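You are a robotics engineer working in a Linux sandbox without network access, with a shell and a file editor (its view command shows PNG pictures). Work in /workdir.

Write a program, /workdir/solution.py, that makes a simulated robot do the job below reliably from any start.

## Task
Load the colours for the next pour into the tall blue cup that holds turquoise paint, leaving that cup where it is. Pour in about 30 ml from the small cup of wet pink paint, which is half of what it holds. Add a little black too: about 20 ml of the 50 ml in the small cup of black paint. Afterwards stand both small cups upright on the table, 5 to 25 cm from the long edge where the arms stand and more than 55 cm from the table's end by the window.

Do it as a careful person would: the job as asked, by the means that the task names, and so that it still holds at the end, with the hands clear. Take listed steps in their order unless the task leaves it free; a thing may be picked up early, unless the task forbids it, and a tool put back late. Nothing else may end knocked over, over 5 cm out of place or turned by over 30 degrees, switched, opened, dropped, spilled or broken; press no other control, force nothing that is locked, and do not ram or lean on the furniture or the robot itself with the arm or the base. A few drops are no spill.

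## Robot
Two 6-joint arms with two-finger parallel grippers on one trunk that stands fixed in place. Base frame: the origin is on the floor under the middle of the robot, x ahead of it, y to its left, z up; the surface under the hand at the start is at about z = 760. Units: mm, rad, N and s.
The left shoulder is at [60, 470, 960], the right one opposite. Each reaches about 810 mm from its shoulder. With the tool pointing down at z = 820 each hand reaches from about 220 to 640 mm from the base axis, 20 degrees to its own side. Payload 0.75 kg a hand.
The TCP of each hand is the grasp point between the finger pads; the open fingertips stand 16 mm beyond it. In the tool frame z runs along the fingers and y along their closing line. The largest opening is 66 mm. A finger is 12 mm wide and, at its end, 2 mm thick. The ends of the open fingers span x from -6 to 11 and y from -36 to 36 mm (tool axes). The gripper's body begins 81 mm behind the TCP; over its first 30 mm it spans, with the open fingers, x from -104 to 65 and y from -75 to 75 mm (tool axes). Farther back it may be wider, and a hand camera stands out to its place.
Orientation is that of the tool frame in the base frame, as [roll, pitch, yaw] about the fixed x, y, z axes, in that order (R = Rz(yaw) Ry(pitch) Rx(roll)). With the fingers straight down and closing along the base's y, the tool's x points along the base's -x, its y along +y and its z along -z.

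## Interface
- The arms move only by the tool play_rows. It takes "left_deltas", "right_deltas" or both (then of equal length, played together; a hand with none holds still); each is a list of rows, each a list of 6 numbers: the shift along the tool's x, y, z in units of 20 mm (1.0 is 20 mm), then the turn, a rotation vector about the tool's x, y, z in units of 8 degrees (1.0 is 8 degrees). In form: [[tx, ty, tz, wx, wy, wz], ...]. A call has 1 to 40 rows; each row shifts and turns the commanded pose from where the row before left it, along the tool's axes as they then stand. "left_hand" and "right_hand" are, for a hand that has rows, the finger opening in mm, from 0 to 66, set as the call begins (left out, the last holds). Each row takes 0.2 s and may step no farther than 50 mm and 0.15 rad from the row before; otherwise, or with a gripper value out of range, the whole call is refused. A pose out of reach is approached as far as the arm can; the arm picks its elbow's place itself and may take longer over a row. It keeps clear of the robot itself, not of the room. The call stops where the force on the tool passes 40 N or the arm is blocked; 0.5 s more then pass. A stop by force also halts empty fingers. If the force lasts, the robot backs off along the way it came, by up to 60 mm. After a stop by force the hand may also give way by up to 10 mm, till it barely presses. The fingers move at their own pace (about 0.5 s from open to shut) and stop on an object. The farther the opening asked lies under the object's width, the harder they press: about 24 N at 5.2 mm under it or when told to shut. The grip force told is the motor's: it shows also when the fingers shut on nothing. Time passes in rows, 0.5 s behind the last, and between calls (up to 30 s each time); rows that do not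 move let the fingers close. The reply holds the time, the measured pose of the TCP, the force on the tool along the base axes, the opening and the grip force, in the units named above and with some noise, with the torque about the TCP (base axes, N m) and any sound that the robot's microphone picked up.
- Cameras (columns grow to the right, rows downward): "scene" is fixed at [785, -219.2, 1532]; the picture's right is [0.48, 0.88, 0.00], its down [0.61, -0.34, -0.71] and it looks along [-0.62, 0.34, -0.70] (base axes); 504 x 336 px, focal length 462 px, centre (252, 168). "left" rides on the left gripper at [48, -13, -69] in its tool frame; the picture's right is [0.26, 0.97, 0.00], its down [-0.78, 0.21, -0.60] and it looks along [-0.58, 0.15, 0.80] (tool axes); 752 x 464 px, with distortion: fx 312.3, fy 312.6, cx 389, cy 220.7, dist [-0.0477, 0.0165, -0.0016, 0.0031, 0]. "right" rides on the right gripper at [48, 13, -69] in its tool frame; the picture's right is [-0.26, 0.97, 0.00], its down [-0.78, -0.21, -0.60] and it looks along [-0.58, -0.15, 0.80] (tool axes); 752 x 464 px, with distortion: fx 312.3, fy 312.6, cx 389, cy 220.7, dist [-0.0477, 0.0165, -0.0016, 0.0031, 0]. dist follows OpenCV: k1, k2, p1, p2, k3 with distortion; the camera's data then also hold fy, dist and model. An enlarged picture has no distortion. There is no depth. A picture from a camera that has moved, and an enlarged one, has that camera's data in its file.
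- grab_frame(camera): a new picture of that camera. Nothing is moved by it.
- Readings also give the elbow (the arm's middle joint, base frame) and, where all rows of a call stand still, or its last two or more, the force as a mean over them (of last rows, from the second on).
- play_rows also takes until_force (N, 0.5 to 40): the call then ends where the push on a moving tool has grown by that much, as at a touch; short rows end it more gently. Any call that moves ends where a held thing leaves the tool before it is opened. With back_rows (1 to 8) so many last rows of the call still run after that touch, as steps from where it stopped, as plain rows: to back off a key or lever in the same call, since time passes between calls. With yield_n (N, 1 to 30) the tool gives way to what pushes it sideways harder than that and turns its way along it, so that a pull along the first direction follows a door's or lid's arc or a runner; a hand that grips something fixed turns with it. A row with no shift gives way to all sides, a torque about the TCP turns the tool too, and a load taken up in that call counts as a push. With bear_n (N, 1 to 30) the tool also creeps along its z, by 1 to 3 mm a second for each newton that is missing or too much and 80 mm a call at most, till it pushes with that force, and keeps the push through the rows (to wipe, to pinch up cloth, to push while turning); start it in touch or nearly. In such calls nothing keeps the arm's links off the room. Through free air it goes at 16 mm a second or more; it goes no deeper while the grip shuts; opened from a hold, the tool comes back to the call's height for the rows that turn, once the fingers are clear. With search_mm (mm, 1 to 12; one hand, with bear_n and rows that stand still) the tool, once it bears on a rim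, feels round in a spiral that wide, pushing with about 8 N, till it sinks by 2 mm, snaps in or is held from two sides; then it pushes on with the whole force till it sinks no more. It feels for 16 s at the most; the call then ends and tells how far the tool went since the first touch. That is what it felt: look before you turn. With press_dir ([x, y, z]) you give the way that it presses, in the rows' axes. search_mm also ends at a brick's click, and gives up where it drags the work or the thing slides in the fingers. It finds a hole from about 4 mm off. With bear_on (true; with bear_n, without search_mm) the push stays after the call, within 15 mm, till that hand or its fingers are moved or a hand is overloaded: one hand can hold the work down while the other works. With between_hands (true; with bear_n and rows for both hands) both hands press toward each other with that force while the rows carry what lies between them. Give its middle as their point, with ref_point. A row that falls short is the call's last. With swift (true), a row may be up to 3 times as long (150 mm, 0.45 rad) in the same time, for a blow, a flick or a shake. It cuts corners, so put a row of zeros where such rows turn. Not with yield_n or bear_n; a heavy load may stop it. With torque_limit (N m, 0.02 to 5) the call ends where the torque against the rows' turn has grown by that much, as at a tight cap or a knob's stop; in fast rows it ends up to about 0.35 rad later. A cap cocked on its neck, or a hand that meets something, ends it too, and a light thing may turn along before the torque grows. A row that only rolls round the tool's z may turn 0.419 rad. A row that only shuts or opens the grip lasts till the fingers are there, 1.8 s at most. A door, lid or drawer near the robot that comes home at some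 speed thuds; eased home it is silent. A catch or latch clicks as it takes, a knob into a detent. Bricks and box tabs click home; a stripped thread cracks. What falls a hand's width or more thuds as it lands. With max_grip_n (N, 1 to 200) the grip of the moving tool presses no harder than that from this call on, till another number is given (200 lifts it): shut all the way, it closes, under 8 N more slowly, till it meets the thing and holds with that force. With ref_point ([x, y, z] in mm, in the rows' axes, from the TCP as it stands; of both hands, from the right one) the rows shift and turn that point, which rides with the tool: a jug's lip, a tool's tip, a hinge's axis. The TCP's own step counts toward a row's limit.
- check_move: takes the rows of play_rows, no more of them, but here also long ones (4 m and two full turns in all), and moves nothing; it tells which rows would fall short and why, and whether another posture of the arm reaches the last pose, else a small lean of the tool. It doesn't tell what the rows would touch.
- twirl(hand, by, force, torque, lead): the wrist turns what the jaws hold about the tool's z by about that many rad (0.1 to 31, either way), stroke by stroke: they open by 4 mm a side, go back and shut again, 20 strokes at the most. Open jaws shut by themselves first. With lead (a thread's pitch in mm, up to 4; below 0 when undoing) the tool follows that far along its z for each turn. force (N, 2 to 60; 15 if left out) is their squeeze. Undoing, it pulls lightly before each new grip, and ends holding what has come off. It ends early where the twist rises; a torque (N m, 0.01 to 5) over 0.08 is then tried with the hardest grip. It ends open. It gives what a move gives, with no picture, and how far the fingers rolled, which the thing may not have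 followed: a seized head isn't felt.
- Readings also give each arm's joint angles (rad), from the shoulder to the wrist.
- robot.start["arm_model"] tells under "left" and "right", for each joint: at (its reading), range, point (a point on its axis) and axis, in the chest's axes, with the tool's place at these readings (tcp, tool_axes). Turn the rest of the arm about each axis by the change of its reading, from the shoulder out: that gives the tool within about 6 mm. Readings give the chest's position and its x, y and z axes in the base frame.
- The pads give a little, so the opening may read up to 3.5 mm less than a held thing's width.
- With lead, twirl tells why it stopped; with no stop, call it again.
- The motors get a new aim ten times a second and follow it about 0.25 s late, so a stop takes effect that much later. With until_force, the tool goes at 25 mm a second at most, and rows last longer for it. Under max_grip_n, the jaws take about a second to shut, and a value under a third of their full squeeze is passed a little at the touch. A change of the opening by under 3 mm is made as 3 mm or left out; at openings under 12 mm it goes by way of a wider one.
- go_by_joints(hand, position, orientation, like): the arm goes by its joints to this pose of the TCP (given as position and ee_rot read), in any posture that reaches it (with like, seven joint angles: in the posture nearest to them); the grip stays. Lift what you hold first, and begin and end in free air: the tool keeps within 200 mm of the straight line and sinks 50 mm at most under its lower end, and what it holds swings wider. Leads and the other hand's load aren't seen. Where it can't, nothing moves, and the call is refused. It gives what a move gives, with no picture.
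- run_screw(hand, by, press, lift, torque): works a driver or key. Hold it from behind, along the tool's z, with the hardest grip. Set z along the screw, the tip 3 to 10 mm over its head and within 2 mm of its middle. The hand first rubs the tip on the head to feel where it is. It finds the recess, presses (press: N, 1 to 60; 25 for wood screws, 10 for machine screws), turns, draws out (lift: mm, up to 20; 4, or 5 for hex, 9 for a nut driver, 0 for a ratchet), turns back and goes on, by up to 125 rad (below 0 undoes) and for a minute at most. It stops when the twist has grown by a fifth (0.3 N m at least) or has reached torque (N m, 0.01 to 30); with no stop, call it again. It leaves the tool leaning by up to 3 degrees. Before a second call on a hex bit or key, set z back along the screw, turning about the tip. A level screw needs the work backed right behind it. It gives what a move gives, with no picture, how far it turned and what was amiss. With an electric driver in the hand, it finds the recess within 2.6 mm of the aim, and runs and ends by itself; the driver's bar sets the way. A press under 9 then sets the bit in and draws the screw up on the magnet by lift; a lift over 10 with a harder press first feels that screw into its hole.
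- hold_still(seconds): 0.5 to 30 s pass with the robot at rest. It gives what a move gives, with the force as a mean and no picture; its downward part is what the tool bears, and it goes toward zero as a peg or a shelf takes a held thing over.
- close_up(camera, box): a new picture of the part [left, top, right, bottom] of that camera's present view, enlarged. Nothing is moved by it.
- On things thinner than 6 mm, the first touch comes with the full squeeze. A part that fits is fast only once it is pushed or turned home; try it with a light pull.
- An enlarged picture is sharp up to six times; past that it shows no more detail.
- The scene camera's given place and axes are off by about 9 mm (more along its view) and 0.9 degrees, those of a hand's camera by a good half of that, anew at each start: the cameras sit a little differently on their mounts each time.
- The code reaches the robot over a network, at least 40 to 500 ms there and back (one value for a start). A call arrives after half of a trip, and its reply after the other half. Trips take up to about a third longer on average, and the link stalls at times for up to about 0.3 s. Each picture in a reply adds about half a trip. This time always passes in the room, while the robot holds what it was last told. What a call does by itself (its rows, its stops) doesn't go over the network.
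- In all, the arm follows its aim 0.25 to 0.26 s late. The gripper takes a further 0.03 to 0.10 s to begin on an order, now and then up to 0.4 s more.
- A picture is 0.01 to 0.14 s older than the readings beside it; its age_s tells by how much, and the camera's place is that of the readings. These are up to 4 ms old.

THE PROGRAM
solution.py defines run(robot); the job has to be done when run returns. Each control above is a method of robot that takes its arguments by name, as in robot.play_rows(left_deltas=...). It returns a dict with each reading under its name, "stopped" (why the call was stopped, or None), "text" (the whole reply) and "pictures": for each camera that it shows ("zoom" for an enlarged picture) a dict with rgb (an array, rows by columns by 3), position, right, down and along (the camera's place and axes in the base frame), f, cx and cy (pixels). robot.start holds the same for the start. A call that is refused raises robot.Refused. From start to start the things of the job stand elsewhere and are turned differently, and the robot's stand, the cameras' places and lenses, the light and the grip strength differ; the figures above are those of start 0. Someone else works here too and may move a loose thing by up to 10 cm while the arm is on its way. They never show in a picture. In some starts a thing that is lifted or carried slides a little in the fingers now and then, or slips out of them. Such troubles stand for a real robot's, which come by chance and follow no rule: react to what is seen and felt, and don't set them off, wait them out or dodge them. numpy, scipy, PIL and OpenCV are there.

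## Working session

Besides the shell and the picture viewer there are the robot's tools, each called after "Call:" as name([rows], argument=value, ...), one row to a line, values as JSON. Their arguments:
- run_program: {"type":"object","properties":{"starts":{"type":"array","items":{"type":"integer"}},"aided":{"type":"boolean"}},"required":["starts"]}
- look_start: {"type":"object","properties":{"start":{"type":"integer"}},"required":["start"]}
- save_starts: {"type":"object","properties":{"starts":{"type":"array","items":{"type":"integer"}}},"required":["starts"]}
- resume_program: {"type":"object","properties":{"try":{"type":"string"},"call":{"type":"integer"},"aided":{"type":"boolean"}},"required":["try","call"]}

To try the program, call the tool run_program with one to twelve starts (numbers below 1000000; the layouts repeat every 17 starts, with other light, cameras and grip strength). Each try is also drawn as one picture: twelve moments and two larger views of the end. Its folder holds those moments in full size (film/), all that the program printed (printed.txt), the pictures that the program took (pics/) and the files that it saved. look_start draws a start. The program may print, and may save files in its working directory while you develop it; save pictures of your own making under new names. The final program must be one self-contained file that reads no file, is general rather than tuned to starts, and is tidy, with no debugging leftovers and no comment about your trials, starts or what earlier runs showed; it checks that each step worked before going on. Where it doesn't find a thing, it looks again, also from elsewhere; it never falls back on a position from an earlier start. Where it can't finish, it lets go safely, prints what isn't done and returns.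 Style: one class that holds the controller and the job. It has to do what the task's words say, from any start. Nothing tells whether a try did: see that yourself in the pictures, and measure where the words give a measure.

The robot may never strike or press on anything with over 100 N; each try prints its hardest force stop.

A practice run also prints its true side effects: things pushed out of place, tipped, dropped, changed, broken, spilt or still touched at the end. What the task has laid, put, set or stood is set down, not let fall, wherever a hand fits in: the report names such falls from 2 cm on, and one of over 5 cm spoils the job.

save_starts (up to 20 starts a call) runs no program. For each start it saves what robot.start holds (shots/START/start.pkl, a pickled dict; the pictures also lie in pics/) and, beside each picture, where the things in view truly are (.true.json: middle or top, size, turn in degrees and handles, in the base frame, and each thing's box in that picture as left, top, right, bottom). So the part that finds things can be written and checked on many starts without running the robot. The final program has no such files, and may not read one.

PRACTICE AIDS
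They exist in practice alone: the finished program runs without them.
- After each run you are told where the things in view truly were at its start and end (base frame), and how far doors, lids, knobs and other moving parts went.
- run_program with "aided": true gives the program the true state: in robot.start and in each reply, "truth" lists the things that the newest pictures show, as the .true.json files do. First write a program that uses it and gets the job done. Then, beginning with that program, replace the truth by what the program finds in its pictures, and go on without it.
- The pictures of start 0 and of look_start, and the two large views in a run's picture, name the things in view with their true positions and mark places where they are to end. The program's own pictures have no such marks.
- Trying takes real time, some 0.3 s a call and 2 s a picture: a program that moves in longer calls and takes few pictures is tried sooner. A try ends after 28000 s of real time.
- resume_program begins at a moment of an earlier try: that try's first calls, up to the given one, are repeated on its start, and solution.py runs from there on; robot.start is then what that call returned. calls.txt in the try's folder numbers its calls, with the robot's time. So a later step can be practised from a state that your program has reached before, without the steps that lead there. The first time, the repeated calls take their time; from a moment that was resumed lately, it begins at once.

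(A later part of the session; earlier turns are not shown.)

```bash
cd /workdir; cat dev/p2b_cups.py
```

```text
    # ------------------------------------------------------------------ cups in pictures

    def tint(self, view, kind):
        """Where the picture has a cup's colour; the black paint's cup and the mixing cup are white."""
        r, g, b = np.moveaxis(self.blur(view.image, 0.8) + 4, -1, 0)
        pink = (r > 1.25 * g) & (b > 1.05 * g) & (r > b)
        blue = (b > 1.35 * r) & (g > 1.08 * r)
        return {"pink": pink, "blue": blue}.get(kind, ~pink & ~blue & (r < 1.4 * b)).astype(np.float32)

    def spot(self, view, kind, around, span):
        """The likeliest rim of a standing cup within a span of a place: how sure it is (0 to 1), and its middle."""
        top, foot, height = CUPS[kind]
        step = max(top / 14, span / 250)
        middles = around + self.grid(*[np.arange(-span, span + 1, step)] * 2, [0])
        middles = middles[self.within(view, self.project(view, middles))]
        if self.table is not None:
            middles = middles[np.abs(self.on_table(middles)[:, 1] - 230) < 260]
        for other in set(self.rims) - {kind}:
            sight, rim = self.unit(middles - view.place), self.rims[other]
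            middles = middles[np.linalg.norm(np.cross(sight, rim - view.place), axis=1) > 0.8 * CUPS[other][0]]
        tint = self.tint(view, kind)
        fill = self.lookup(tint, self.project(view, self.ring(middles, 0.8 * top, 8))).mean(-1)
        middles = middles[fill > 0.3]
        if not len(middles):
            return 0.0, around
        pixel = np.linalg.norm(middles.mean(0) - view.place) / view.focal[0]
        field = self.edge_field(view, max(0.7, 0.4 * step / pixel), 1.5)
        middles = middles[np.argsort(-self.loop_score(view, field, self.ring(middles, top)).mean(-1))[:300]]
        sight = self.unit(middles - view.place)
        middles = np.concatenate([middles + sight * farther for farther in (-16, -8, 0, 8, 16)])
        rim = self.loop_score(view, field, self.ring(middles, top)).mean(-1)
        fill = self.lookup(tint, self.project(view, self.ring(middles, 0.8 * top, 16))).mean(-1)
        beyond = self.project(view, self.ring(middles, 1.5 * top, 16))
        if kind in ("pink", "blue"):
            score = 0.6 * rim + 0.4 * (fill - 0.5 * self.lookup(tint, beyond).mean(-1))
        else:
            bare = self.bare(view, self.front_strip())
            score = 0.55 * rim + 0.25 * self.lookup(bare, beyond).mean(-1) + 0.3 * self.contents(view, field, kind, middles) - 0.3 * (1 - fill)
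        sight = middles[score.argmax()] - view.place
        return score.max(), view.place + sight * (around[2] - view.place[2]) / sight[2]

    def contents(self, view, field, kind, middles):
        """How clearly the paint's edge, or an empty cup's floor, shows through these rims."""
        top, _, height = CUPS[kind]
        best = np.zeros(len(middles))
        for depth in np.arange(0.25, 0.8, 0.03) * height if kind == "black" else [height]:
            loops = self.ring(middles - depth * UP, self.bore(kind, depth))
            share = depth / (view.place[2] - loops[..., 2:])
            shown = np.linalg.norm(loops + share * (view.place - loops) - middles[:, None], axis=-1) < 0.85 * top
            best = np.maximum(best, (self.loop_score(view, field, loops) * shown).sum(1) / np.maximum(shown.sum(1), 10))
        return best

    def sharp_edges(self, view):
        """The picture with its soft shading taken out."""
        return SimpleNamespace(**{**vars(view), "image": view.image - self.blur(view.image, SHADING)})

    def fit_rim(self, view, kind, rim, frame, span, oval=0.0):
        """Finds a rim near where it is expected: its middle, how oval it is, and the share of it that was seen.

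        The paint's edge looks like a rim that is farther away, so the nearer of two rings is preferred.
        """
        view, radius = self.sharp_edges(view), CUPS[kind][0] - WALL / 2
        pixel = np.linalg.norm(rim - view.place) / view.focal[0]
        step = max(span / 11, pixel)

        def loop(x, count=96):
            return [x[:3] + self.ring(np.zeros(3), radius, count) * [1 + x[3], 1 - x[3], 1] @ frame.T]

        shifts = self.grid(*[np.arange(-span, span + 0.1, step)] * 2, np.arange(-16, 16.1, 2)) @ frame.T
        field = self.edge_field(view, max(1, 0.5 * step / pixel), 1.0)
        score = self.loop_score(view, field, shifts[:, None] + loop(np.append(rim, oval), 32)[0]).mean(-1)
        score += NEARER * shifts @ frame[:, 2]
        reaches = np.maximum(np.array([1.5, 0.8, 0.3]) * step / pixel, [4, 3, 2])
        smooth, fits = self.blur(view.image, 1.0), []
        for _ in range(4):
            best = score.argmax()
            score[np.linalg.norm(shifts - shifts[best], axis=1) < 2.1 * step] = -1
            values, hits = self.fit_loops(view, [smooth], loop, np.append(rim + shifts[best], oval),
                                          np.array([5, 5, 5, 0.02]), reaches)
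            fits.append((values[:3], values[3], hits[0]))
        return max(fits, key=lambda fit: fit[2] + NEARER * fit[0] @ frame[:, 2])

    def paint_shade(self, view, kind, rim):
        """The picture as one channel that is brighter on the paint than on the wall, with the glints taken out."""
        disc = cv2.getStructuringElement(cv2.MORPH_ELLIPSE, (15, 15))
        shade = np.log(cv2.morphologyEx(self.blur(view.image.mean(-1), 0.7), cv2.MORPH_OPEN, disc) + 20)
        if kind == "black":
            return self.blur(-100 * shade, 1.0)
        red, green, _ = np.moveaxis(view.image, -1, 0)
        clipped = min(3 * np.mean(self.lookup(red, self.project(view, self.ring(rim, 0.5 * CUPS[kind][0]))) > 245), 1)
        return self.blur(100 * (clipped * shade + (1 - clipped) * np.log(np.maximum(red - 0.18 * green, 20))), 1.0)

    def read_cup(self, view, kind, rim, frame, span, oval=0.0, wet=None):
        """A small upright cup from close above: its rim's middle, its axis and its millilitres; None if not there.

        The sizes of the rim and of the paint's edge tell how deep the paint lies. Both are oval in a grip.
        The edge is left out around the angle at which the wall is wet from pouring.
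        """
        rim, rim_oval, seen = self.fit_rim(view, kind, rim, frame, span, oval)
        if seen < 0.4:
            return None
        top, _, height = CUPS[kind]
        circle = self.ring(np.zeros(3), 1.0, 128)
        shore = circle if wet is None else self.heading(wet + np.linspace(WET, 2 * np.pi - WET, 128))

        def loops(x):
            down = np.array([x[3], x[4], -1]) * x[5]
            return [x[:3] + (top - WALL / 2) * circle * [1 + x[6], 1 - x[6], 1] @ frame.T,
                    x[:3] + (down + self.bore(kind, x[5]) * shore * [1 + x[7], 1 - x[7], 1]) @ frame.T]

        oval = OV(oval, rim_oval)
        shade = self.paint_shade(view, kind, rim)
        rise = np.stack([cv2.Sobel(shade, -1, 1, 0), cv2.Sobel(shade, -1, 0, 1)], -1) / 8
        step = 1.5 * np.linalg.norm(rim - height / 2 * UP - view.place) / view.focal[0]
        shifts = self.grid(*[np.arange(-6, 6.01, step)] * 2, [0])
        options = []
        for depth in np.arange(0.2 * height, 0.9 * height, 1.5 * step):
            edge = loops(np.array([*rim, 0, 0, depth, rim_oval, oval]))[1]
            pixels = self.project(view, edge[::2])
            moves = self.project(view, edge.mean(0) + shifts) - self.project(view, edge.mean(0))
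            score = np.tanh((self.lookup(rise, pixels + moves[:, None]) * self.normals(pixels)).sum(-1) / 4).mean(-1)
            options.append((score.max(), depth, edge + shifts[score.argmax()]))
        sure, depth, edge = max(options, key=lambda option: option[0])
        start = np.array([*rim, 0, 0, depth, rim_oval, oval])
        values, hits = self.fit_loops(view, [self.blur(self.sharp_edges(view).image, 1.0), shade], loops, start,
                                      np.array([5, 5, 5, 0.1, 0.1, 3, 0.02, OVS]), (4, 3, 2.5), [loops(start)[0], edge])
        self.debug = loops(values), [o[:2] for o in options], hits, values
        return SimpleNamespace(rim=values[:3], axis=frame @ self.unit(np.append(-values[3:5], 1)), sure=sure,
                               paint=self.volume(kind, values[5]))

    def held(self, grip):
        """The held cup's rim and frame, by the hand's reading."""
        place, axes = self.pose(grip.hand)
        frame = axes @ grip.axes.T
        return place - frame @ grip.place, frame

    def blue_beside(self, grip, view):
        """The blue cup's rim from the arc that shows beside the held cup, or None."""
        rim, frame = self.held(grip)
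        free = np.ones(view.image.shape[:2], np.uint8)
        cv2.fillPoly(free, [np.int32(self.project(view, rim + self.ring(np.zeros(3), CUPS[grip.kind][0] + 1.5) @ frame.T))], 0)
        tint, radius = self.tint(view, "blue"), CUPS["blue"][0]
        middles = self.rims["blue"] + self.grid(*[np.arange(-120, 121, 2.5)] * 2, [0])
        inner, outer = (self.project(view, self.ring(middles, radius + off, 72)) for off in (-3, 3))
        shown = self.within(view, inner) & self.within(view, outer) & self.lookup(free, inner) & self.lookup(free, outer)
        arc = ((self.lookup(tint, inner) - self.lookup(tint, outer)) * shown).mean(-1)
        values, hits = self.fit_loops(view, [self.blur(view.image, 1.0)], lambda x: [self.ring(x, radius, 144)],
                                      middles[arc.argmax()], np.array([5, 5, 1.5]), (6, 4, 2), usable=free)
        self.log("arc", arc.max(), hits[0])
        return values if min(arc.max(), hits[0]) > 0.15 else None
```

```bash
cd /workdir; cat dev/p4_job.py
```

```text
    # ------------------------------------------------------------------ finding things

    def survey(self):
        """Finds the cups, the table's edge and end, and what stands in the way."""
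        views = [self.view(self.robot.start["pictures"]["scene"], "scene")]
        for hand in (*self.shoulder, None):
            self.find_cups(views, [kind for kind in ("blue", "pink") if kind not in self.rims])
            for view, rim in itertools.product(views, list(self.rims.values())):
                if self.table is None:
                    self.find_edge(view, rim)
            if self.table is not None or hand is None:
                break
            self.park(hand)
            views += [self.look("scene"), *self.pan(hand, PANS)]
        if self.table is None:
            raise self.Trouble("the table's long edge wasn't found")
        views += self.lookout(0, self.shoulder)
        self.find_cups(views, [kind for kind in CUPS if kind not in self.rims])
        views += self.search()
        nearest = min(self.on_table(rim)[0] for rim in self.rims.values())
        self.table.end = nearest    # it is at least that far
        for toward in (300, 450, 150):
            views += self.lookout(nearest - toward, self.shoulder)
            length, end = max(map(self.find_end, views[-len(PANS):]))
            if length > 300:
                self.table.end = end
                break
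        self.map_clutter(views)

    def search(self):
        """Looks from more and more places until the three cups of the job are known. Returns the pictures."""
        views = []
        for along in (None, 0, -250, 250, -500, 500):
            if {"blue", *AMOUNTS} <= set(self.rims):
                break
            views += [self.look("scene")] if along is None else self.lookout(along, self.shoulder)
            self.find_cups(views[-len(PANS):], [kind for kind in CUPS if kind not in self.rims])
        missing = {"blue", *AMOUNTS} - set(self.rims)
        if missing:
            raise self.Trouble(f"no standing {' or '.join(sorted(missing))} cup was found")
        return views

    def notice_moves(self):
        """Notes the cups that the scene camera now shows somewhere else. Returns those that it shows unmoved."""
        view, unmoved = self.look("scene"), set()
        for kind in ("blue", *AMOUNTS):
            if self.grip is None or kind != self.grip.kind:
                sure, rim = self.spot(view, kind, self.rims[kind], 140)
                self.log("scene", kind, sure, rim - self.rims[kind])
                if sure > SURE - 0.15 and np.linalg.norm(rim - self.rims[kind]) < MOVED:
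                    unmoved.add(kind)
                elif sure > SURE + 0.05:
                    self.rims[kind] = rim
        return unmoved

    def note(self, kind, rim):
        """Notes where a hand finds a cup. A small difference comes from the cameras, and moves all that they saw."""
        shift = rim - self.rims[kind]
        if np.hypot(*shift[:2]) > MOVED:
            shift[:2] = 0
        self.shift += shift
        self.table.origin += shift
        self.rims = {other: rim if other == kind else known + shift for other, known in self.rims.items()}

    # ------------------------------------------------------------------ taking a cup

    def plan_next(self, kind):
        """How to take a cup and where to: to the blue cup, to a handier place for that, or to its final place."""
        rim = self.rims[kind]
        if self.lacking(kind) < CLOSE_ENOUGH:
            places, plan = self.free_places(kind, 25.0), None
        else:
            plan = self.plan_pick(kind, rim, self.pour_goals)
            if plan and plan.ease > TIGHT:
                return plan, True
            places = self.handier_places(kind)
        move = self.plan_pick(kind, rim, lambda grip: self.stand_goals(grip, *places)) if len(places[0]) else None
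        if plan and (move is None or move.ease < 1.5 * plan.ease):
            return plan, True
        if move is None:
            raise self.Trouble(f"no hand can take the {kind} cup where it has to go")
        return move, False

    def hover(self, kind):
        """Brings a hand over a cup, planning anew if it has been moved. Returns the plan and whether it pours."""
        for _ in range(3):
            self.notice_moves()
            plan, pours = self.plan_next(kind)
            grip, known = plan.grip, self.rims[kind]
            self.log("plan", kind, pours, grip.hand, grip.branch, plan.ease, np.degrees([plan.yaw, plan.goal_yaw, plan.side]))
            self.make_way(grip.hand)
            places, axes = self.approach(grip, known, plan.yaw)
            self.swing(grip.hand, places[HIGH], axes[HIGH], grip.branch)
            self.grip, grip.yaw, grip.home = grip, plan.yaw, known
            sure, rim = self.spot(self.look(grip.hand), kind, known, 150)
            self.log("high", sure, rim - known)
            if sure < SURE or np.linalg.norm(rim - known) < 1.5 * MOVED:
                self.follow(grip.hand, places[LOW], axes[LOW])
                sure, rim = self.spot(self.look(grip.hand), kind, known, 130)
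                self.log("low", sure, rim - known)
                if sure < SURE:
                    raise self.Trouble(f"the {kind} cup isn't where it was")
                if np.linalg.norm(rim - known) < 1.5 * MOVED:
                    grip.home = rim
                    return plan, pours
            self.withdraw()
            self.rims[kind] = rim
        raise self.Trouble(f"the {kind} cup keeps moving")

    def read_standing(self, grip, rim):
        """Finds the standing cup under the open hand, and by it how the hand truly leans."""
        hand, frame = grip.hand, self.turn(2, self.yaw_of(self.held(grip)[1]))
        view = self.look(hand)
        rim, _, seen = self.fit_rim(view, grip.kind, rim, frame, 16)
        if seen < 0.4:
            raise self.Trouble(f"the {grip.kind} cup doesn't stand under the hand")
        view = self.enlarge(hand, view, rim, 1.3 * CUPS[grip.kind][0])
        for _ in range(2):
            cup = self.read_cup(view, grip.kind, rim, frame, 3)
            self.show("standing", view, cup, rim)
            if cup is None or cup.sure < 0.45 or cup.axis[2] < 0.98:
                raise self.Trouble(f"the {grip.kind} cup isn't seen standing upright")
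            rim, frame = cup.rim, self.onto(frame[:, 2], cup.axis) @ frame
        upright, place = self.onto(cup.axis, UP), self.pose(hand)[0]
        self.level[hand] = upright @ self.level[hand]
        return place + upright @ (rim - place)

    def centre_over(self, grip):
        """Brings the open hand right over the cup, clear of its rim. Returns the rim's middle."""
        rim = grip.home
        for _ in range(4):
            places, axes = self.approach(grip, rim, grip.yaw)
            self.follow(grip.hand, places[OVER], axes[OVER], speed=60.0)
            rim = self.read_standing(grip, rim)
            off = self.pose(grip.hand)[0] - self.approach(grip, rim, grip.yaw)[0][OVER]
            self.log("over", off @ self.turn(2, grip.yaw))
            if np.linalg.norm(off) < 7:
                return rim
        raise self.Trouble(f"the hand doesn't get over the {grip.kind} cup")

    def surround(self, grip, rim):
        """Lowers the open fingers behind the cup and slides them round it by sight. Returns the rim's middle."""
        hand, frame = grip.hand, self.turn(2, grip.yaw)
        places, axes = self.approach(grip, rim, grip.yaw)
        self.follow(hand, places[BACK:AROUND], axes[BACK:AROUND], speed=45.0)
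        self.settle(hand, places[BEHIND], axes[BEHIND])
        for short in (18, 0, 0, 0, 0):
            self.follow(hand, *self.holding(grip, rim - short * frame[:, 0], frame), speed=30.0)
            rim, _, seen = self.fit_rim(self.look(hand), grip.kind, rim, frame, 12)
            self.log("at cup", (self.held(grip)[0] - rim) @ frame, seen)
            if seen < 0.4:
                raise self.Trouble(f"the {grip.kind} cup isn't between the fingers")
            if np.linalg.norm(self.held(grip)[0] - rim) < 4:
                break
        return rim

    def take(self, grip):
        """Grips the cup that the hand is over and lifts it."""
        hand, kind, frame = grip.hand, grip.kind, self.turn(2, grip.yaw)
        rim = self.surround(grip, self.centre_over(grip))
        self.note(kind, rim)
        self.fingers(hand, 0, rows=7)
        self.log("shut", self.state[grip.hand + "_width"], self.state[grip.hand + "_gripper_force"])
        if not self.holds(grip):
            raise self.Trouble(f"the fingers didn't get the {kind} cup")
        place, axes = self.pose(hand)
        grip.home, grip.place, grip.axes = rim, (place - rim) @ frame, frame.T @ axes
        self.follow(hand, *self.holding(grip, rim + 15 * UP, frame), speed=25.0)
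        self.held_at_first.setdefault(kind, self.measure(grip))
        grip.first_place = grip.place
        places, axes = self.carry(grip, rim, grip.yaw, rim, grip.yaw)
        self.follow(hand, places[0], axes[0], speed=60.0)

    def holds(self, grip):
        return 2 * CUPS[grip.kind][1] - 4 < self.state[grip.hand + "_width"] < OPEN - 3

    def measure(self, grip):
        """Looks into the upright held cup. Notes where it has slid to, and returns its millilitres."""
        for _ in range(3):
            if not self.holds(grip):
                raise self.Trouble(f"the {grip.kind} cup has slipped out of the fingers")
            rim, frame = self.held(grip)
            view = self.look(grip.hand)
            cup = self.read_cup(view, grip.kind, rim, frame, 13, SQUEEZED)
            self.show("held", view, cup, rim)
            if cup is not None and cup.sure > 0.4:
                grip.place = grip.place + (rim - cup.rim) @ frame
                return cup.paint
            self.wait(1.5)
        raise self.Trouble(f"the {grip.kind} cup isn't seen clearly in the fingers")

    def measure_at_rest(self, grip, expected):
        """The millilitres in the held cup after pouring.

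        Paint that still moves has a rounded edge and reads too low, so a low reading gets more time.
        """
        readings = []
        for seconds in (5, 4, 6, 10, 12):
            self.wait(seconds)
            readings.append(self.measure(grip))
            if len(readings) > 1 and abs(readings[-1] - readings[-2]) < 1 and readings[-1] > expected - CLOSE_ENOUGH:
                return np.mean(readings[-2:])
        return np.mean(sorted(readings)[-2:])

    # ------------------------------------------------------------------ pouring

    def lacking(self, kind):
        return AMOUNTS[kind] - self.poured[kind]

    def go(self, grip, rim, yaw):
        """Carries the upright cup to over a place."""
        start, frame = self.held(grip)
        self.follow(grip.hand, *self.carry(grip, start, self.yaw_of(frame), rim, yaw))

    def find_blue(self, grip):
        """Carries the cup to the blue one and looks where that is. Returns how to pour."""
        looked_at = None
        for _ in range(5):
            self.notice_moves()
            plan = self.plan_held(grip, self.pour_goals(grip))
            if plan is None:
                raise self.Trouble("the blue cup is out of this grip's reach")
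            self.log("pour plan", plan.ease, np.degrees([plan.goal_yaw, plan.side]))
            if looked_at is not None and abs(self.wrap(plan.goal_yaw - looked_at)) < 0.3:
                return plan
            self.go(grip, plan.goal, plan.goal_yaw)
            view, known = self.look(grip.hand), self.rims["blue"]
            blue = self.blue_beside(grip, view)
            self.show_blue(view, blue)
            if blue is not None:
                self.note("blue", np.append(blue[:2], known[2]))
            looked_at = plan.goal_yaw if blue is not None and np.linalg.norm(blue - known) < MOVED else None
        raise self.Trouble("the blue cup isn't under the hand")

    def tip(self, grip, plan, begins, tilt):
        """Tilts the cup to where the paint begins to run, gently on to the full tilt, and back upright.

        Returns the tilt reached, or None if the cup slid on the way and so wasn't tilted all the way.
        """
        def way(start, end):
            return self.pouring(grip, plan.goal_yaw, plan.side, np.linspace(start, end, 7))

        before = min(begins, tilt) - np.radians(9)
        self.follow(grip.hand, *way(0, before), speed=60.0, spin=20.0)
        rim, frame = self.held(grip)
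        found, _, seen = self.fit_rim(self.look(grip.hand), grip.kind, rim, frame, 6, SQUEEZED)
        self.log("before", (found - rim) @ frame, seen)
        steady = seen > 0.4 and np.linalg.norm((found - rim) @ frame / [3, 3, 6]) < 1
        if steady:
            self.follow(grip.hand, *way(before, tilt), speed=40.0, spin=8.0)
            self.wait(2.0)
            self.at_tilt(grip, tilt, way(0, tilt)[0][-1])
        reached = np.arccos(self.held(grip)[1][2, 2])
        self.follow(grip.hand, *way(reached, 0), speed=60.0, spin=20.0)
        return reached if steady else None

    def pour(self, grip):
        """Pours in rounds. The first aims at a half, and tells how much more tilt than water the paint needs."""
        kind, plan = grip.kind, None
        cling, share = CLING, 0.5
        for _ in range(8):
            if plan is None or "blue" not in self.notice_moves():
                plan = self.find_blue(grip)
                self.go(grip, self.rims["blue"] - CUPS[kind][0] * self.heading(plan.goal_yaw + plan.side), plan.goal_yaw)
                self.measure(grip)
            slid = grip.place - grip.first_place
            if np.hypot(*slid[:2]) > 7 or abs(slid[2]) > 11:
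                raise self.Trouble(f"the {kind} cup has slid too far in the fingers")
            paint, place = self.held_at_first[kind] - self.poured[kind], grip.place
            aim = paint - share * self.lacking(kind)
            tilt = self.tilt_keeping(kind, aim) + cling
            if tilt > TILTS[-1] or cling > 5 * CLING:
                break
            reached = self.tip(grip, plan, self.tilt_keeping(kind, paint) + cling, tilt)
            left = self.measure_at_rest(grip, paint if reached is None else aim)
            self.poured[kind] = max(self.poured[kind], self.held_at_first[kind] - left)
            self.log("round", kind, "poured", self.poured[kind], "cling", np.degrees(cling), reached and np.degrees(reached - self.tilt_keeping(kind, left)))
            if self.lacking(kind) < CLOSE_ENOUGH:
                return
            if reached is not None:
                found = reached - self.tilt_keeping(kind, left)
                cling, share = found if share < 1 else max(found, cling + 0.012), 1.0
            if np.hypot(*(grip.place - place)[:2]) > 2.5:
                cling, share = cling - CLING / 2, 0.5
        raise self.Trouble(f"the {kind} paint didn't run as it should")

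    # ------------------------------------------------------------------ setting a cup down

    def put_down(self, grip, rim, yaw):
        """Stands the upright held cup at a place, takes the hand away and sees that the cup stands there."""
        hand, frame = grip.hand, self.turn(2, yaw)
        self.go(grip, rim, yaw)
        self.follow(hand, *self.holding(grip, rim + 30 * UP, frame), speed=70.0)
        try:
            self.measure(grip)
        except self.Trouble as trouble:
            print(f"Setting the cup down without a look, as {trouble}.")
        self.follow(hand, *self.holding(grip, rim + np.outer([8, -4], UP), frame), speed=18.0)
        self.log("down", self.held(grip)[0] - rim, self.state[hand + "_ft_force"], self.state[hand + "_width"])
        self.rims[grip.kind] = rim = np.append(self.held(grip)[0][:2], rim[2])
        self.withdraw(up_to=OVER)
        self.rims[grip.kind][:2] = self.read_standing(grip, rim)[:2]
        self.withdraw()

    def put_away(self, grip):
        """Stands the held cup where it is wanted or, if this grip can't, back where it stood."""
        self.notice_moves()
        plan = self.plan_held(grip, self.stand_goals(grip, *self.free_places(grip.kind, 25.0)))
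        self.log("place", plan and plan.ease, plan and self.on_table(plan.goal) - [self.table.end, 0])
        self.put_down(grip, *((plan.goal, plan.goal_yaw) if plan else (grip.home, grip.yaw)))

    def withdraw(self, up_to=HIGH):
        """Opens the hand and backs it up out of the cups' way."""
        grip = self.grip
        if self.state[grip.hand + "_width"] < OPEN - 1:
            self.fingers(grip.hand, OPEN)
        rim, frame = self.held(grip)
        rim[2] = min(rim[2], grip.home[2] + 20)
        places, axes = self.approach(grip, rim, self.yaw_of(frame))
        for stage in range(BEHIND, up_to - 1, -1):
            if places[stage, 2] > self.pose(grip.hand)[0][2] - 3:
                self.follow(grip.hand, places[stage], axes[stage], speed=40.0 if stage > LOW else 100.0)
        if up_to == HIGH:
            self.grip = None

    def recover(self):
        """After trouble: stands a cup that is still held back where it was, and takes the hands away."""
        grip = self.grip
        if grip is not None and self.holds(grip):
            rim, frame = self.held(grip)
            if rim[2] > grip.home[2] + 25:
                rim[2] = TABLE_Z + CARRY_HEIGHT + CUPS[grip.kind][2]
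                self.follow(grip.hand, *self.holding(grip, rim, self.onto(frame[:, 2], UP) @ frame), speed=60.0)
                self.put_down(grip, grip.home, grip.yaw)
            else:
                self.follow(grip.hand, *self.holding(grip, np.append(rim[:2], grip.home[2] - 2), frame), speed=18.0)
        if self.grip is not None:
            self.withdraw()
        for hand in self.shoulder:
            self.park(hand)

    # ------------------------------------------------------------------ the job

    def in_place(self, kind):
        if kind not in self.rims or not self.clutter:
            return False
        along, inward = self.on_table(self.rims[kind])
        return along - self.table.end > FROM_END + 20 and FROM_EDGE[0] + 10 < inward < FROM_EDGE[1] - 10

    def undone(self):
        """The cups that still have to be poured from or stood in place."""
        return [kind for kind in AMOUNTS if self.lacking(kind) >= CLOSE_ENOUGH or not self.in_place(kind)]

    def handle(self, kind):
        """Takes a cup, pours from it if that is due and can be done from there, and stands it down."""
        plan, pours = self.hover(kind)
        self.take(plan.grip)
        if pours:
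            self.pour(plan.grip)
            self.put_away(plan.grip)
        else:
            self.put_down(plan.grip, plan.goal, plan.goal_yaw)

    def advance(self, afresh):
        """Handles the next cup, if one is left. Returns whether the job is then seen to be done."""
        if afresh:
            self.recover()
            self.rims = {kind: rim for kind, rim in self.rims.items() if kind == "white"}
        if self.clutter:
            self.search()
        else:
            self.survey()
            self.log("survey", self.table.end, *[self.on_table(r) for r in self.rims.values()])
        if self.undone():
            self.handle(self.undone()[0])
        if self.undone():
            return False
        self.recover()
        if not afresh and not set(AMOUNTS) <= self.notice_moves():
            return self.advance(afresh=True)
        return not self.undone()

    def work(self):
        """Does the job, going on from what it finds after any trouble, until the same trouble keeps coming."""
        troubles, afresh = [], False
        for _ in range(ATTEMPTS):
            try:
                if self.advance(afresh):
                    break
                afresh = False
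            except self.Trouble as trouble:
                print(f"Trouble: {trouble}.")
                troubles.append(str(trouble))
                afresh = True
                if troubles.count(troubles[-1]) == 3:
                    break
        self.let_go()
        self.report()

    def let_go(self):
        for _ in range(3):
            try:
                return self.recover()
            except self.Trouble as trouble:
                print(f"Trouble in letting go: {trouble}.")
        print("Not done: the hands aren't clear.")

    def report(self):
        for kind, amount in AMOUNTS.items():
            print(f"Poured {self.poured[kind]:.0f} ml of {kind} paint.")
            if abs(self.lacking(kind)) > 0.2 * amount:
                print(f"Not done: it should be about {amount:.0f} ml.")
            if not self.in_place(kind):
                print(f"Not done: the {kind} cup isn't seen standing where it is wanted.")

    def log(self, *words):
        pass

    show = show_blue = at_tilt = log
```

```bash
cd /workdir; cat dev/p2c_survey.py dev/p3_plan.py
```

```text
    # ------------------------------------------------------------------ the table

    def on_table(self, points):
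        """Distances along the long edge, away from the window, and in from that edge."""
        return (points - self.table.origin) @ self.table.axes.T

    def from_table(self, places):
        return self.table.origin + np.asarray(places) @ self.table.axes

    def bare(self, view, patch):
        """Where the picture has the colour of the table top, which most of a patch of points lies on."""
        colours = np.log(self.blur(view.image, 1.0) + 6)
        light = colours.mean(-1)
        hue = np.stack([colours[..., 0] - colours[..., 2], colours[..., 1] - light], -1)
        pixels = self.project(view, patch)
        pixels = pixels[self.within(view, pixels)]
        pixels = pixels[np.abs(self.lookup(hue, pixels)).max(-1) < 0.3]
        if len(pixels) < 10:
            return np.zeros_like(light)
        lights = self.lookup(light, pixels)
        pixels = pixels[lights > np.percentile(lights, 90) - 0.25]
        darker = np.median(self.lookup(light, pixels)) - light
        tinge = np.linalg.norm((hue - np.median(self.lookup(hue, pixels), 0)) * [1, 2], axis=-1)
        return (np.clip(3.5 - np.abs(darker) / 0.15, 0, 1) * np.clip(3 - tinge / 0.04, 0, 1)).astype(np.float32)

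    def find_edge(self, view, rim):
        """Sets the table's long edge from the line between its top and the floor, on the robot's side of a cup."""
        foot = np.append(rim[:2], TABLE_Z)
        bare = self.bare(view, foot + self.grid(*[np.arange(-200, 201, 10.0)] * 2, [0]))
        best = (0.0, 0.0, 0.0)
        distances, spread = np.arange(-20, 520, 2.0), np.arange(-600, 601, 15.0)
        for angle in np.radians(np.arange(-70, 70.1, 0.5)):
            points = foot + self.grid(-distances, spread) @ self.heading([angle, angle + np.pi / 2])
            pixels = self.project(view, points).reshape(len(distances), -1, 2)
            seen, top = self.within(view, pixels), self.lookup(bare, pixels)
            inner, outer = slice(0, -20), slice(20, None)
            step = np.minimum(top[inner], top[7:-13]) - np.maximum(top[13:-7], top[outer])
            length = 15 * (np.maximum(step, -0.2) * seen[inner] * seen[outer]).sum(1)
            length = np.convolve(length, np.ones(5) / 5, "same")
            best = max(best, (length.max(), angle, distances[length.argmax() + 10]))
        length, angle, distance = best
        if length > 150:
            self.table = SimpleNamespace(origin=foot - distance * self.heading(angle), end=0.0,
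                                         axes=self.heading([angle + np.pi / 2, angle]))
        return length

    def lookout(self, along, hands):
        """Pictures from high over the table's edge, with the hand turned by these angles, as its fingers hide much."""
        offsets = self.grid(np.arange(-500, 501, 50.0), np.arange(-160, 101, 40.0))
        places = self.from_table(offsets + [along, 0])
        aim = self.from_table([along, 280]) - places
        axes = self.turn(2, np.arctan2(aim[:, 1], aim[:, 0])) @ self.turn(1, np.pi)
        places[:, 2] = LOOKOUT_Z
        options = []
        for hand in hands:
            ease = self.ease(SimpleNamespace(hand=hand, branch=1, kind=None), places[:, None], axes[:, None], False)
            merit = np.minimum(ease, 0.6) - np.hypot(*(offsets + [0, 80]).T) / 300
            options += [(merit[i], hand, i) for i in np.flatnonzero((ease > 0.2) & (places[:, 0] > 40))]
        for _, hand, i in sorted(options, reverse=True)[:40:8]:
            try:
                self.make_way(hand)
                self.swing(hand, places[i], axes[i])
                return self.align(self.pan(hand, PANS))
            except self.Trouble as trouble:
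                print(f"Looking from another place, as {trouble}.")
        return []

    def pan(self, hand, angles):
        place, axes = self.pose(hand)
        views = []
        for angle in angles:
            if angle:
                self.follow(hand, place, self.turn(2, angle) @ axes, spin=40.0)
            views.append(self.look(hand))
        return views

    def align(self, views):
        """Turns a hand's pictures so that the cups known already lie where they show them."""
        seen, known = list(0.03 * np.eye(3)), list(0.03 * np.eye(3))
        for view, kind in itertools.product(views, set(self.rims) - {"white"}):
            sight = self.rims[kind] - view.place
            sure, rim = self.spot(view, kind, self.rims[kind], 0.13 * (sight @ sight) / abs(sight[2]))
            if sure > SURE:
                seen.append(self.unit(rim - view.place))
                known.append(self.unit(sight))
        turn = Rotation.align_vectors(known, seen)[0]
        for view in views if turn.magnitude() < 0.16 else []:
            view.axes = view.axes @ turn.as_matrix().T
        return views

    def find_cups(self, views, kinds):
        """Notes those of the cups that some picture shows clearly."""
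        for kind in kinds:
            around = np.array([450.0, 0.0, TABLE_Z + CUPS[kind][2]])
            sure, rim = max((self.spot(view, kind, around, 850) for view in views), key=lambda s: s[0], default=(0, 0))
            if sure > SURE - 0.1 * (kind == "white"):
                self.rims[kind] = rim

    def front_strip(self):
        return self.from_table(self.grid(np.arange(-900, 601, 20.0), np.arange(30, 400, 20.0)))

    def flat(self, view):
        """Where the picture shows the table top or the blue cloth on it."""
        r, g, b = np.moveaxis(self.blur(view.image, 0.8), -1, 0)
        cloth = cv2.morphologyEx(((b > 1.75 * r) & (b > 1.4 * g)).astype(np.uint8), cv2.MORPH_CLOSE, np.ones((9, 9)))
        return (self.bare(view, self.front_strip()) > 0.7) | (cloth > 0)

    def find_end(self, view):
        """The table's end by the window, a line across it with table on the near side only: its length and place."""
        flat = self.flat(view)
        alongs, inwards = np.arange(-1500, -100, 3.0), np.arange(20, 700, 10.0)
        best = (0.0, 0.0)
        for skew in np.arange(-0.1, 0.101, 0.01):
            places = self.grid(alongs, inwards)
            places[:, 0] += skew * (places[:, 1] - 150)
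            pixels = self.project(view, self.from_table(places)).reshape(len(alongs), -1, 2)
            seen = self.within(view, pixels)
            top = self.lookup(flat, pixels) & seen
            length = 10 * (top[7:] & top[5:-2] & ~top[2:-5] & ~top[:-7] & seen[:-7]).sum(1)
            beyond = np.convolve(top.mean(1), np.ones(70) / 70)[:len(length)]
            length = np.convolve(length * np.clip(1 - 3 * beyond, 0, 1), np.ones(3) / 3, "same")
            best = max(best, (length.max(), alongs[length.argmax()] + 10.5))
        return best

    def map_clutter(self, views):
        """Maps how tall things may be: up to the first layer where some picture shows flat table behind them."""
        def disc(diameter):
            return cv2.getStructuringElement(cv2.MORPH_ELLIPSE, (int(diameter / MAP_CELL),) * 2)

        def broad(cells):
            return cv2.morphologyEx(cells.astype(np.uint8), cv2.MORPH_OPEN, disc(35))

        places = MAP_CORNER + MAP_CELL * self.grid(*map(np.arange, MAP_SHAPE)).reshape(*MAP_SHAPE, 2)
        points, free = self.from_table(places), places[..., 1] < 30
        for kind, rim in self.rims.items():
            free |= np.linalg.norm((points - rim)[..., :2], axis=-1) < CUPS[kind][0] + 25
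        covered, hidden = np.array([~free] * (len(LAYERS) - 1)), np.zeros(MAP_SHAPE, np.uint8)
        for view in views:
            flat, sight = self.flat(view), view.place - points
            steep, behind = self.unit(sight)[..., 2] > 0.42, np.zeros(MAP_SHAPE, bool)
            for kind, rim in self.rims.items():
                for height in np.linspace(0, CUPS[kind][2], 5):
                    passing = points + sight * height / sight[..., 2:]
                    behind |= np.linalg.norm((passing - rim)[..., :2], axis=-1) < CUPS[kind][0] + 5
            hidden |= behind & steep
            for layer, height in zip(covered, LAYERS):
                pixels = self.project(view, points + height * UP)
                clear = steep & self.within(view, pixels) & self.lookup(flat, pixels) & ~(behind & (height == 0))
                layer &= cv2.dilate(broad(~clear), disc(25)) > 0
        covered = np.logical_and.accumulate(covered)
        covered[:-1] &= cv2.dilate(hidden, disc(35)) == 0    # what is low there is taken for the cups themselves
        self.clutter = [(height, MAP_CELL * cv2.distanceTransform(1 - broad(layer), cv2.DIST_L2, 5))
                        for height, layer in zip(LAYERS[1:], covered)]

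    # ------------------------------------------------------------------ planning

    @staticmethod
    def hand_balls(opening):
        """The gripper as balls in the tool frame: x, y, z, radius. The fingers come first."""
        finger = [(1, 12, 5), (5, -5, 9), (10, -28, 14), (16, -52, 20), (14, -72, 20)]
        balls = [(PAD_MIDDLE, side * (opening / 2 + out), z, r) for side in (-1, 1) for out, z, r in finger]
        balls += [(x, y, -96, 20) for x in (-18, 25) for y in (-57, -20, 20, 57)]
        balls += [(48, 0, -82, 24), (-82, -10, -104, 26), (-82, 10, -104, 26), (-45, 0, -130, 28),
                  (0, 0, -140, 40), (0, 0, -WRIST, 40)]
        return np.array(balls, float)

    def cup_balls(self, grip):
        """The held cup's wall as small balls in the tool frame."""
        top, foot, height = CUPS[grip.kind]
        share, angle = self.grid(np.linspace(0, 1, 4), np.arange(12) * np.pi / 6).T
        wall = (top + (foot - top) * share)[:, None] * self.heading(angle) - np.outer(share * height, UP)
        return np.column_stack([(wall - grip.place) @ grip.axes, np.ones(len(wall))])

    def planned_grip(self, kind, hand, slope, branch):
        """A grip: the tool's place and axes in the cup's frame, whose origin is the rim's middle."""
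        c, s = np.cos(slope), np.sin(slope)
        axes = np.array([[s, 0, c], [0, -1, 0], [c, 0, -s]])
        return SimpleNamespace(kind=kind, hand=hand, branch=branch, axes=axes,
                               place=np.array([GRIP_PAST_MIDDLE, 0, -GRIP_DEPTH]) - PAD_MIDDLE * axes[:, 0])

    @staticmethod
    def holding(grip, rims, frames):
        """Tool poses that put the cup's rim and frame there."""
        places = rims + frames @ grip.place
        return places, np.broadcast_to(frames @ grip.axes, places.shape + (3,))

    def room(self, points, radii, ignore):
        """How far these balls stay from the robot's stand, the cups and the clutter."""
        gap = np.linalg.norm(np.maximum(np.maximum(STAND[0] - points, points - STAND[1]), 0), axis=-1)
        posts = [(rim, CUPS[kind][0]) for kind, rim in self.rims.items() if kind not in ignore]
        posts += [(shoulder, 100.0) for shoulder in self.shoulder.values()]
        for top, radius in posts:
            aside = np.hypot(points[..., 0] - top[0], points[..., 1] - top[1]) - radius
            gap = np.minimum(gap, np.hypot(np.maximum(aside, 0), np.maximum(points[..., 2] - top[2], 0)))
        cells = (self.on_table(points) - MAP_CORNER)[..., ::-1] / MAP_CELL
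        for height, aside in self.clutter:
            gap = np.minimum(gap, np.hypot(self.lookup(aside, cells), np.maximum(points[..., 2] - TABLE_Z - height, 0)))
        return (gap - radii).min(-1)

    def ease(self, grip, places, axes, loaded, ignore=()):
        """How comfortable paths (..., poses) are: under 0 impossible, 1 with room to spare everywhere."""
        q = self.inverse(grip.hand, places, axes, grip.branch)
        free = np.minimum(q - self.limits[0], self.limits[1] - q).min(-1)
        ease = np.minimum((free - 0.08) / 0.35, (np.abs(q[..., 4]) - 0.18) / 0.35)
        ease = np.minimum(ease, (q[..., 2] - LEAN - 0.25) / 0.5).min(-1)
        ease = np.where(np.abs(np.diff(q, axis=-2)).max((-1, -2), initial=0) > 1.6, -1.0, ease)
        possible = ease > 0
        balls = np.vstack([self.hand_balls(54), self.cup_balls(grip)]) if loaded else self.hand_balls(OPEN)
        places, axes = places[possible], axes[possible]
        wrist = places - WRIST * axes[..., 2]
        elbow = self.forward(grip.hand, q[possible])[2]
        forearm = wrist[..., None, :] + np.array([[0.2], [0.4], [0.6]]) * (elbow - wrist)[..., None, :]
        points = np.concatenate([places[..., None, :] + balls[:, :3] @ np.swapaxes(axes, -1, -2), forearm], -2)
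        gap = self.room(points, np.append(balls[:, 3], [30] * 3), (grip.kind, *ignore)).min(-1)
        ease[possible] = np.minimum(ease[possible], np.maximum((gap - 6) / 30, -0.5))
        return np.minimum(ease, 1 + 0.1 * (ease - 1))

    def approach(self, grip, rim, yaw):
        """Poses of the open hand on its way to a standing cup, from high over it to round it."""
        frames = self.turn(2, yaw)[..., None, :, :]
        places, axes = self.holding(grip, rim[..., None, :] + (frames @ STAGES[..., None])[..., 0], frames)
        reach = (places - WRIST * axes[..., 2] - self.shoulder[grip.hand])[..., HIGH, :]
        out = np.linalg.norm(reach[..., :2], axis=-1, keepdims=True)
        excess = np.maximum(out - np.sqrt(550**2 - reach[..., 2:]**2), 0)
        places[..., HIGH, :2] -= reach[..., :2] / out * excess
        return places, axes

    def carry(self, grip, start, yaw, end, end_yaw):
        """Poses that take an upright cup from one place and yaw to another at carrying height."""
        share = np.linspace(0, 1, 9)
        rims = start + share[:, None] * (end - start)
        rims[:, 2] = TABLE_Z + CARRY_HEIGHT + CUPS[grip.kind][2]
        return self.holding(grip, rims, self.turn(2, yaw + share * self.wrap(end_yaw - yaw)))

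    def pouring(self, grip, yaw, side, tilts):
        """Poses that tilt the cup over the blue one; side is the lip's angle in the cup's frame."""
        lip = CUPS[grip.kind][0] * self.heading(side)
        balls = np.vstack([self.hand_balls(54), self.cup_balls(grip)])
        frames = self.turn(1, TILTS) @ self.turn(2, -side)
        points = (grip.place + balls[:, :3] @ grip.axes.T - lip) @ np.swapaxes(frames, 1, 2)
        aside = np.maximum(np.hypot(points[..., 0] + LIP_PAST_MIDDLE, points[..., 1]) - CUPS["blue"][0] - 5, 0)
        over = (balls[:, 3] + POUR_GAP)**2 - aside**2
        heights = np.where(over > 0, np.sqrt(np.abs(over)) - points[..., 2], 0).max(1)
        heights = np.interp(tilts, TILTS, np.maximum.accumulate(heights[::-1])[::-1])
        way = np.asarray(yaw + side)[..., None]
        frames = self.turn(2, way) @ self.turn(1, tilts) @ self.turn(2, -side)
        lips = self.rims["blue"] + LIP_PAST_MIDDLE * self.heading(way) + heights[:, None] * UP
        return self.holding(grip, lips - frames @ lip, frames)

    def pour_goals(self, grip):
        """For each yaw, the best side to pour at, and the places beside the blue cup from which the hand sees it."""
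        eases = np.array([self.ease(grip, *self.pouring(grip, YAWS, side, TILTS), True, ["blue"]) for side in POUR_SIDES])
        worths = -0.25 * POUR_SIDES**2
        best = np.where(eases > 0, np.sqrt(np.abs(eases)) + worths[:, None], -1).argmax(0)
        which, bearings = self.grid(np.arange(len(YAWS)), PEEK_BEARINGS).T
        yaws, best, which = YAWS[which.astype(int)], best[which.astype(int)], which.astype(int)
        over = np.append(self.rims["blue"][:2], TABLE_Z + CARRY_HEIGHT + CUPS[grip.kind][2])
        rims = over - np.linspace(PEEK_DISTANCE, 30, 3)[:, None] * self.heading(yaws + bearings)[:, None]
        peek = self.ease(grip, *self.holding(grip, rims, self.turn(2, yaws)[:, None]), True)
        half_hidden = (bearings > 0) == (grip.hand == "left")    # by the finger nearer to the camera
        return SimpleNamespace(rims=rims[:, 0], yaws=yaws, eases=np.minimum(eases[best, which], peek),
                               worths=worths[best] - 0.08 * half_hidden, sides=POUR_SIDES[best])

    def stand_goals(self, grip, rims, worths):
        """These places to stand a cup at, each at many yaws."""
        which, yaws = self.grid(np.arange(len(rims)), YAWS[::3]).T
        which = which.astype(int)
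        return SimpleNamespace(rims=rims[which], yaws=yaws, worths=worths[which], sides=np.zeros(len(yaws)),
                               eases=self.ease(grip, *self.approach(grip, rims[which], yaws), False))

    def free_places(self, kind, step):
        """Places for a cup in the wanted strip, and their worth: well inside it, clear of the cups, and near."""
        home, least = self.rims[kind], self.table.end + FROM_END
        places = self.grid(least + np.arange(40, 700, step), np.arange(FROM_EDGE[0] + 25, FROM_EDGE[1] - 24, step))
        rims = self.from_table(places)
        rims[:, 2] = home[2]
        nearest = np.min([np.hypot(*(rims - rim)[:, :2].T) - CUPS[other][0] - CUPS[kind][0]
                          for other, rim in self.rims.items() if other != kind], 0)
        worths = (0.6 * np.minimum((places[:, 0] - least) / 80, 1) + 0.4 * np.minimum(nearest / 70, 1)
                  + 0.4 * np.minimum((100 - np.abs(places[:, 1] - np.mean(FROM_EDGE))) / 50, 1)
                  - np.linalg.norm(rims - home, axis=1) / 2000)
        return rims[nearest > 25], worths[nearest > 25]

    def plan_carry(self, grip, rim, yaws, eases, goals):
        """The best goal to carry a cup to from one of these yaws, or None."""
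        worst = np.minimum(eases[:, None], goals.eases)
        turned = np.abs(self.wrap(goals.yaws - yaws[:, None]))
        merits = np.sqrt(np.abs(worst)) + 0.1 * (eases[:, None] + goals.eases) + goals.worths - 0.05 * turned
        starts, ends = np.nonzero(worst > 0)
        best = None
        for i, j in sorted(zip(starts, ends), key=lambda pair: -merits[pair])[:400]:
            if best and merits[i, j] <= best.merit:
                break
            places, axes = self.carry(grip, rim, yaws[i], goals.rims[j], goals.yaws[j])
            ease = min(self.ease(grip, places[None], axes[None], True)[0], worst[i, j])
            merit = merits[i, j] - np.sqrt(worst[i, j]) + np.sqrt(abs(ease))
            if ease > 0 and (best is None or merit > best.merit):
                best = SimpleNamespace(merit=merit, ease=ease, grip=grip, yaw=yaws[i], goal=goals.rims[j],
                                       goal_yaw=goals.yaws[j], side=goals.sides[j])
        return best

    def plan_held(self, grip, goals):
        rim, frame = self.held(grip)
        return self.plan_carry(grip, rim, np.array([self.yaw_of(frame)]), np.ones(1), goals)

    def plan_pick(self, kind, rim, goals_of):
        """The best way to take up a cup that stands there, for the goals that a grip has; or None."""
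        plans = []
        for hand, slope, branch in itertools.product(self.shoulder, GRIP_SLOPES, (1, -1)):
            grip = self.planned_grip(kind, hand, np.radians(slope), branch)
            eases = self.ease(grip, *self.approach(grip, rim, YAWS), False)
            plan = self.plan_carry(grip, rim, YAWS, eases, goals_of(grip)) if eases.max() > 0 else None
            if plan:
                plan.merit -= 0.01 * abs(slope - GRIP_SLOPES[0])
                plans.append(plan)
        return max(plans, key=lambda plan: plan.merit, default=None)

    def handier_places(self, kind):
        """Places from which a cup is easy to pour, and how easy."""
        rims, _ = self.free_places(kind, 75.0)
        plans = [self.plan_pick(kind, rim, self.pour_goals) for rim in rims]
        merits = np.array([plan.merit if plan and plan.ease > 2 * TIGHT else 0.0 for plan in plans])
        return rims[merits > 0], merits[merits > 0]
```

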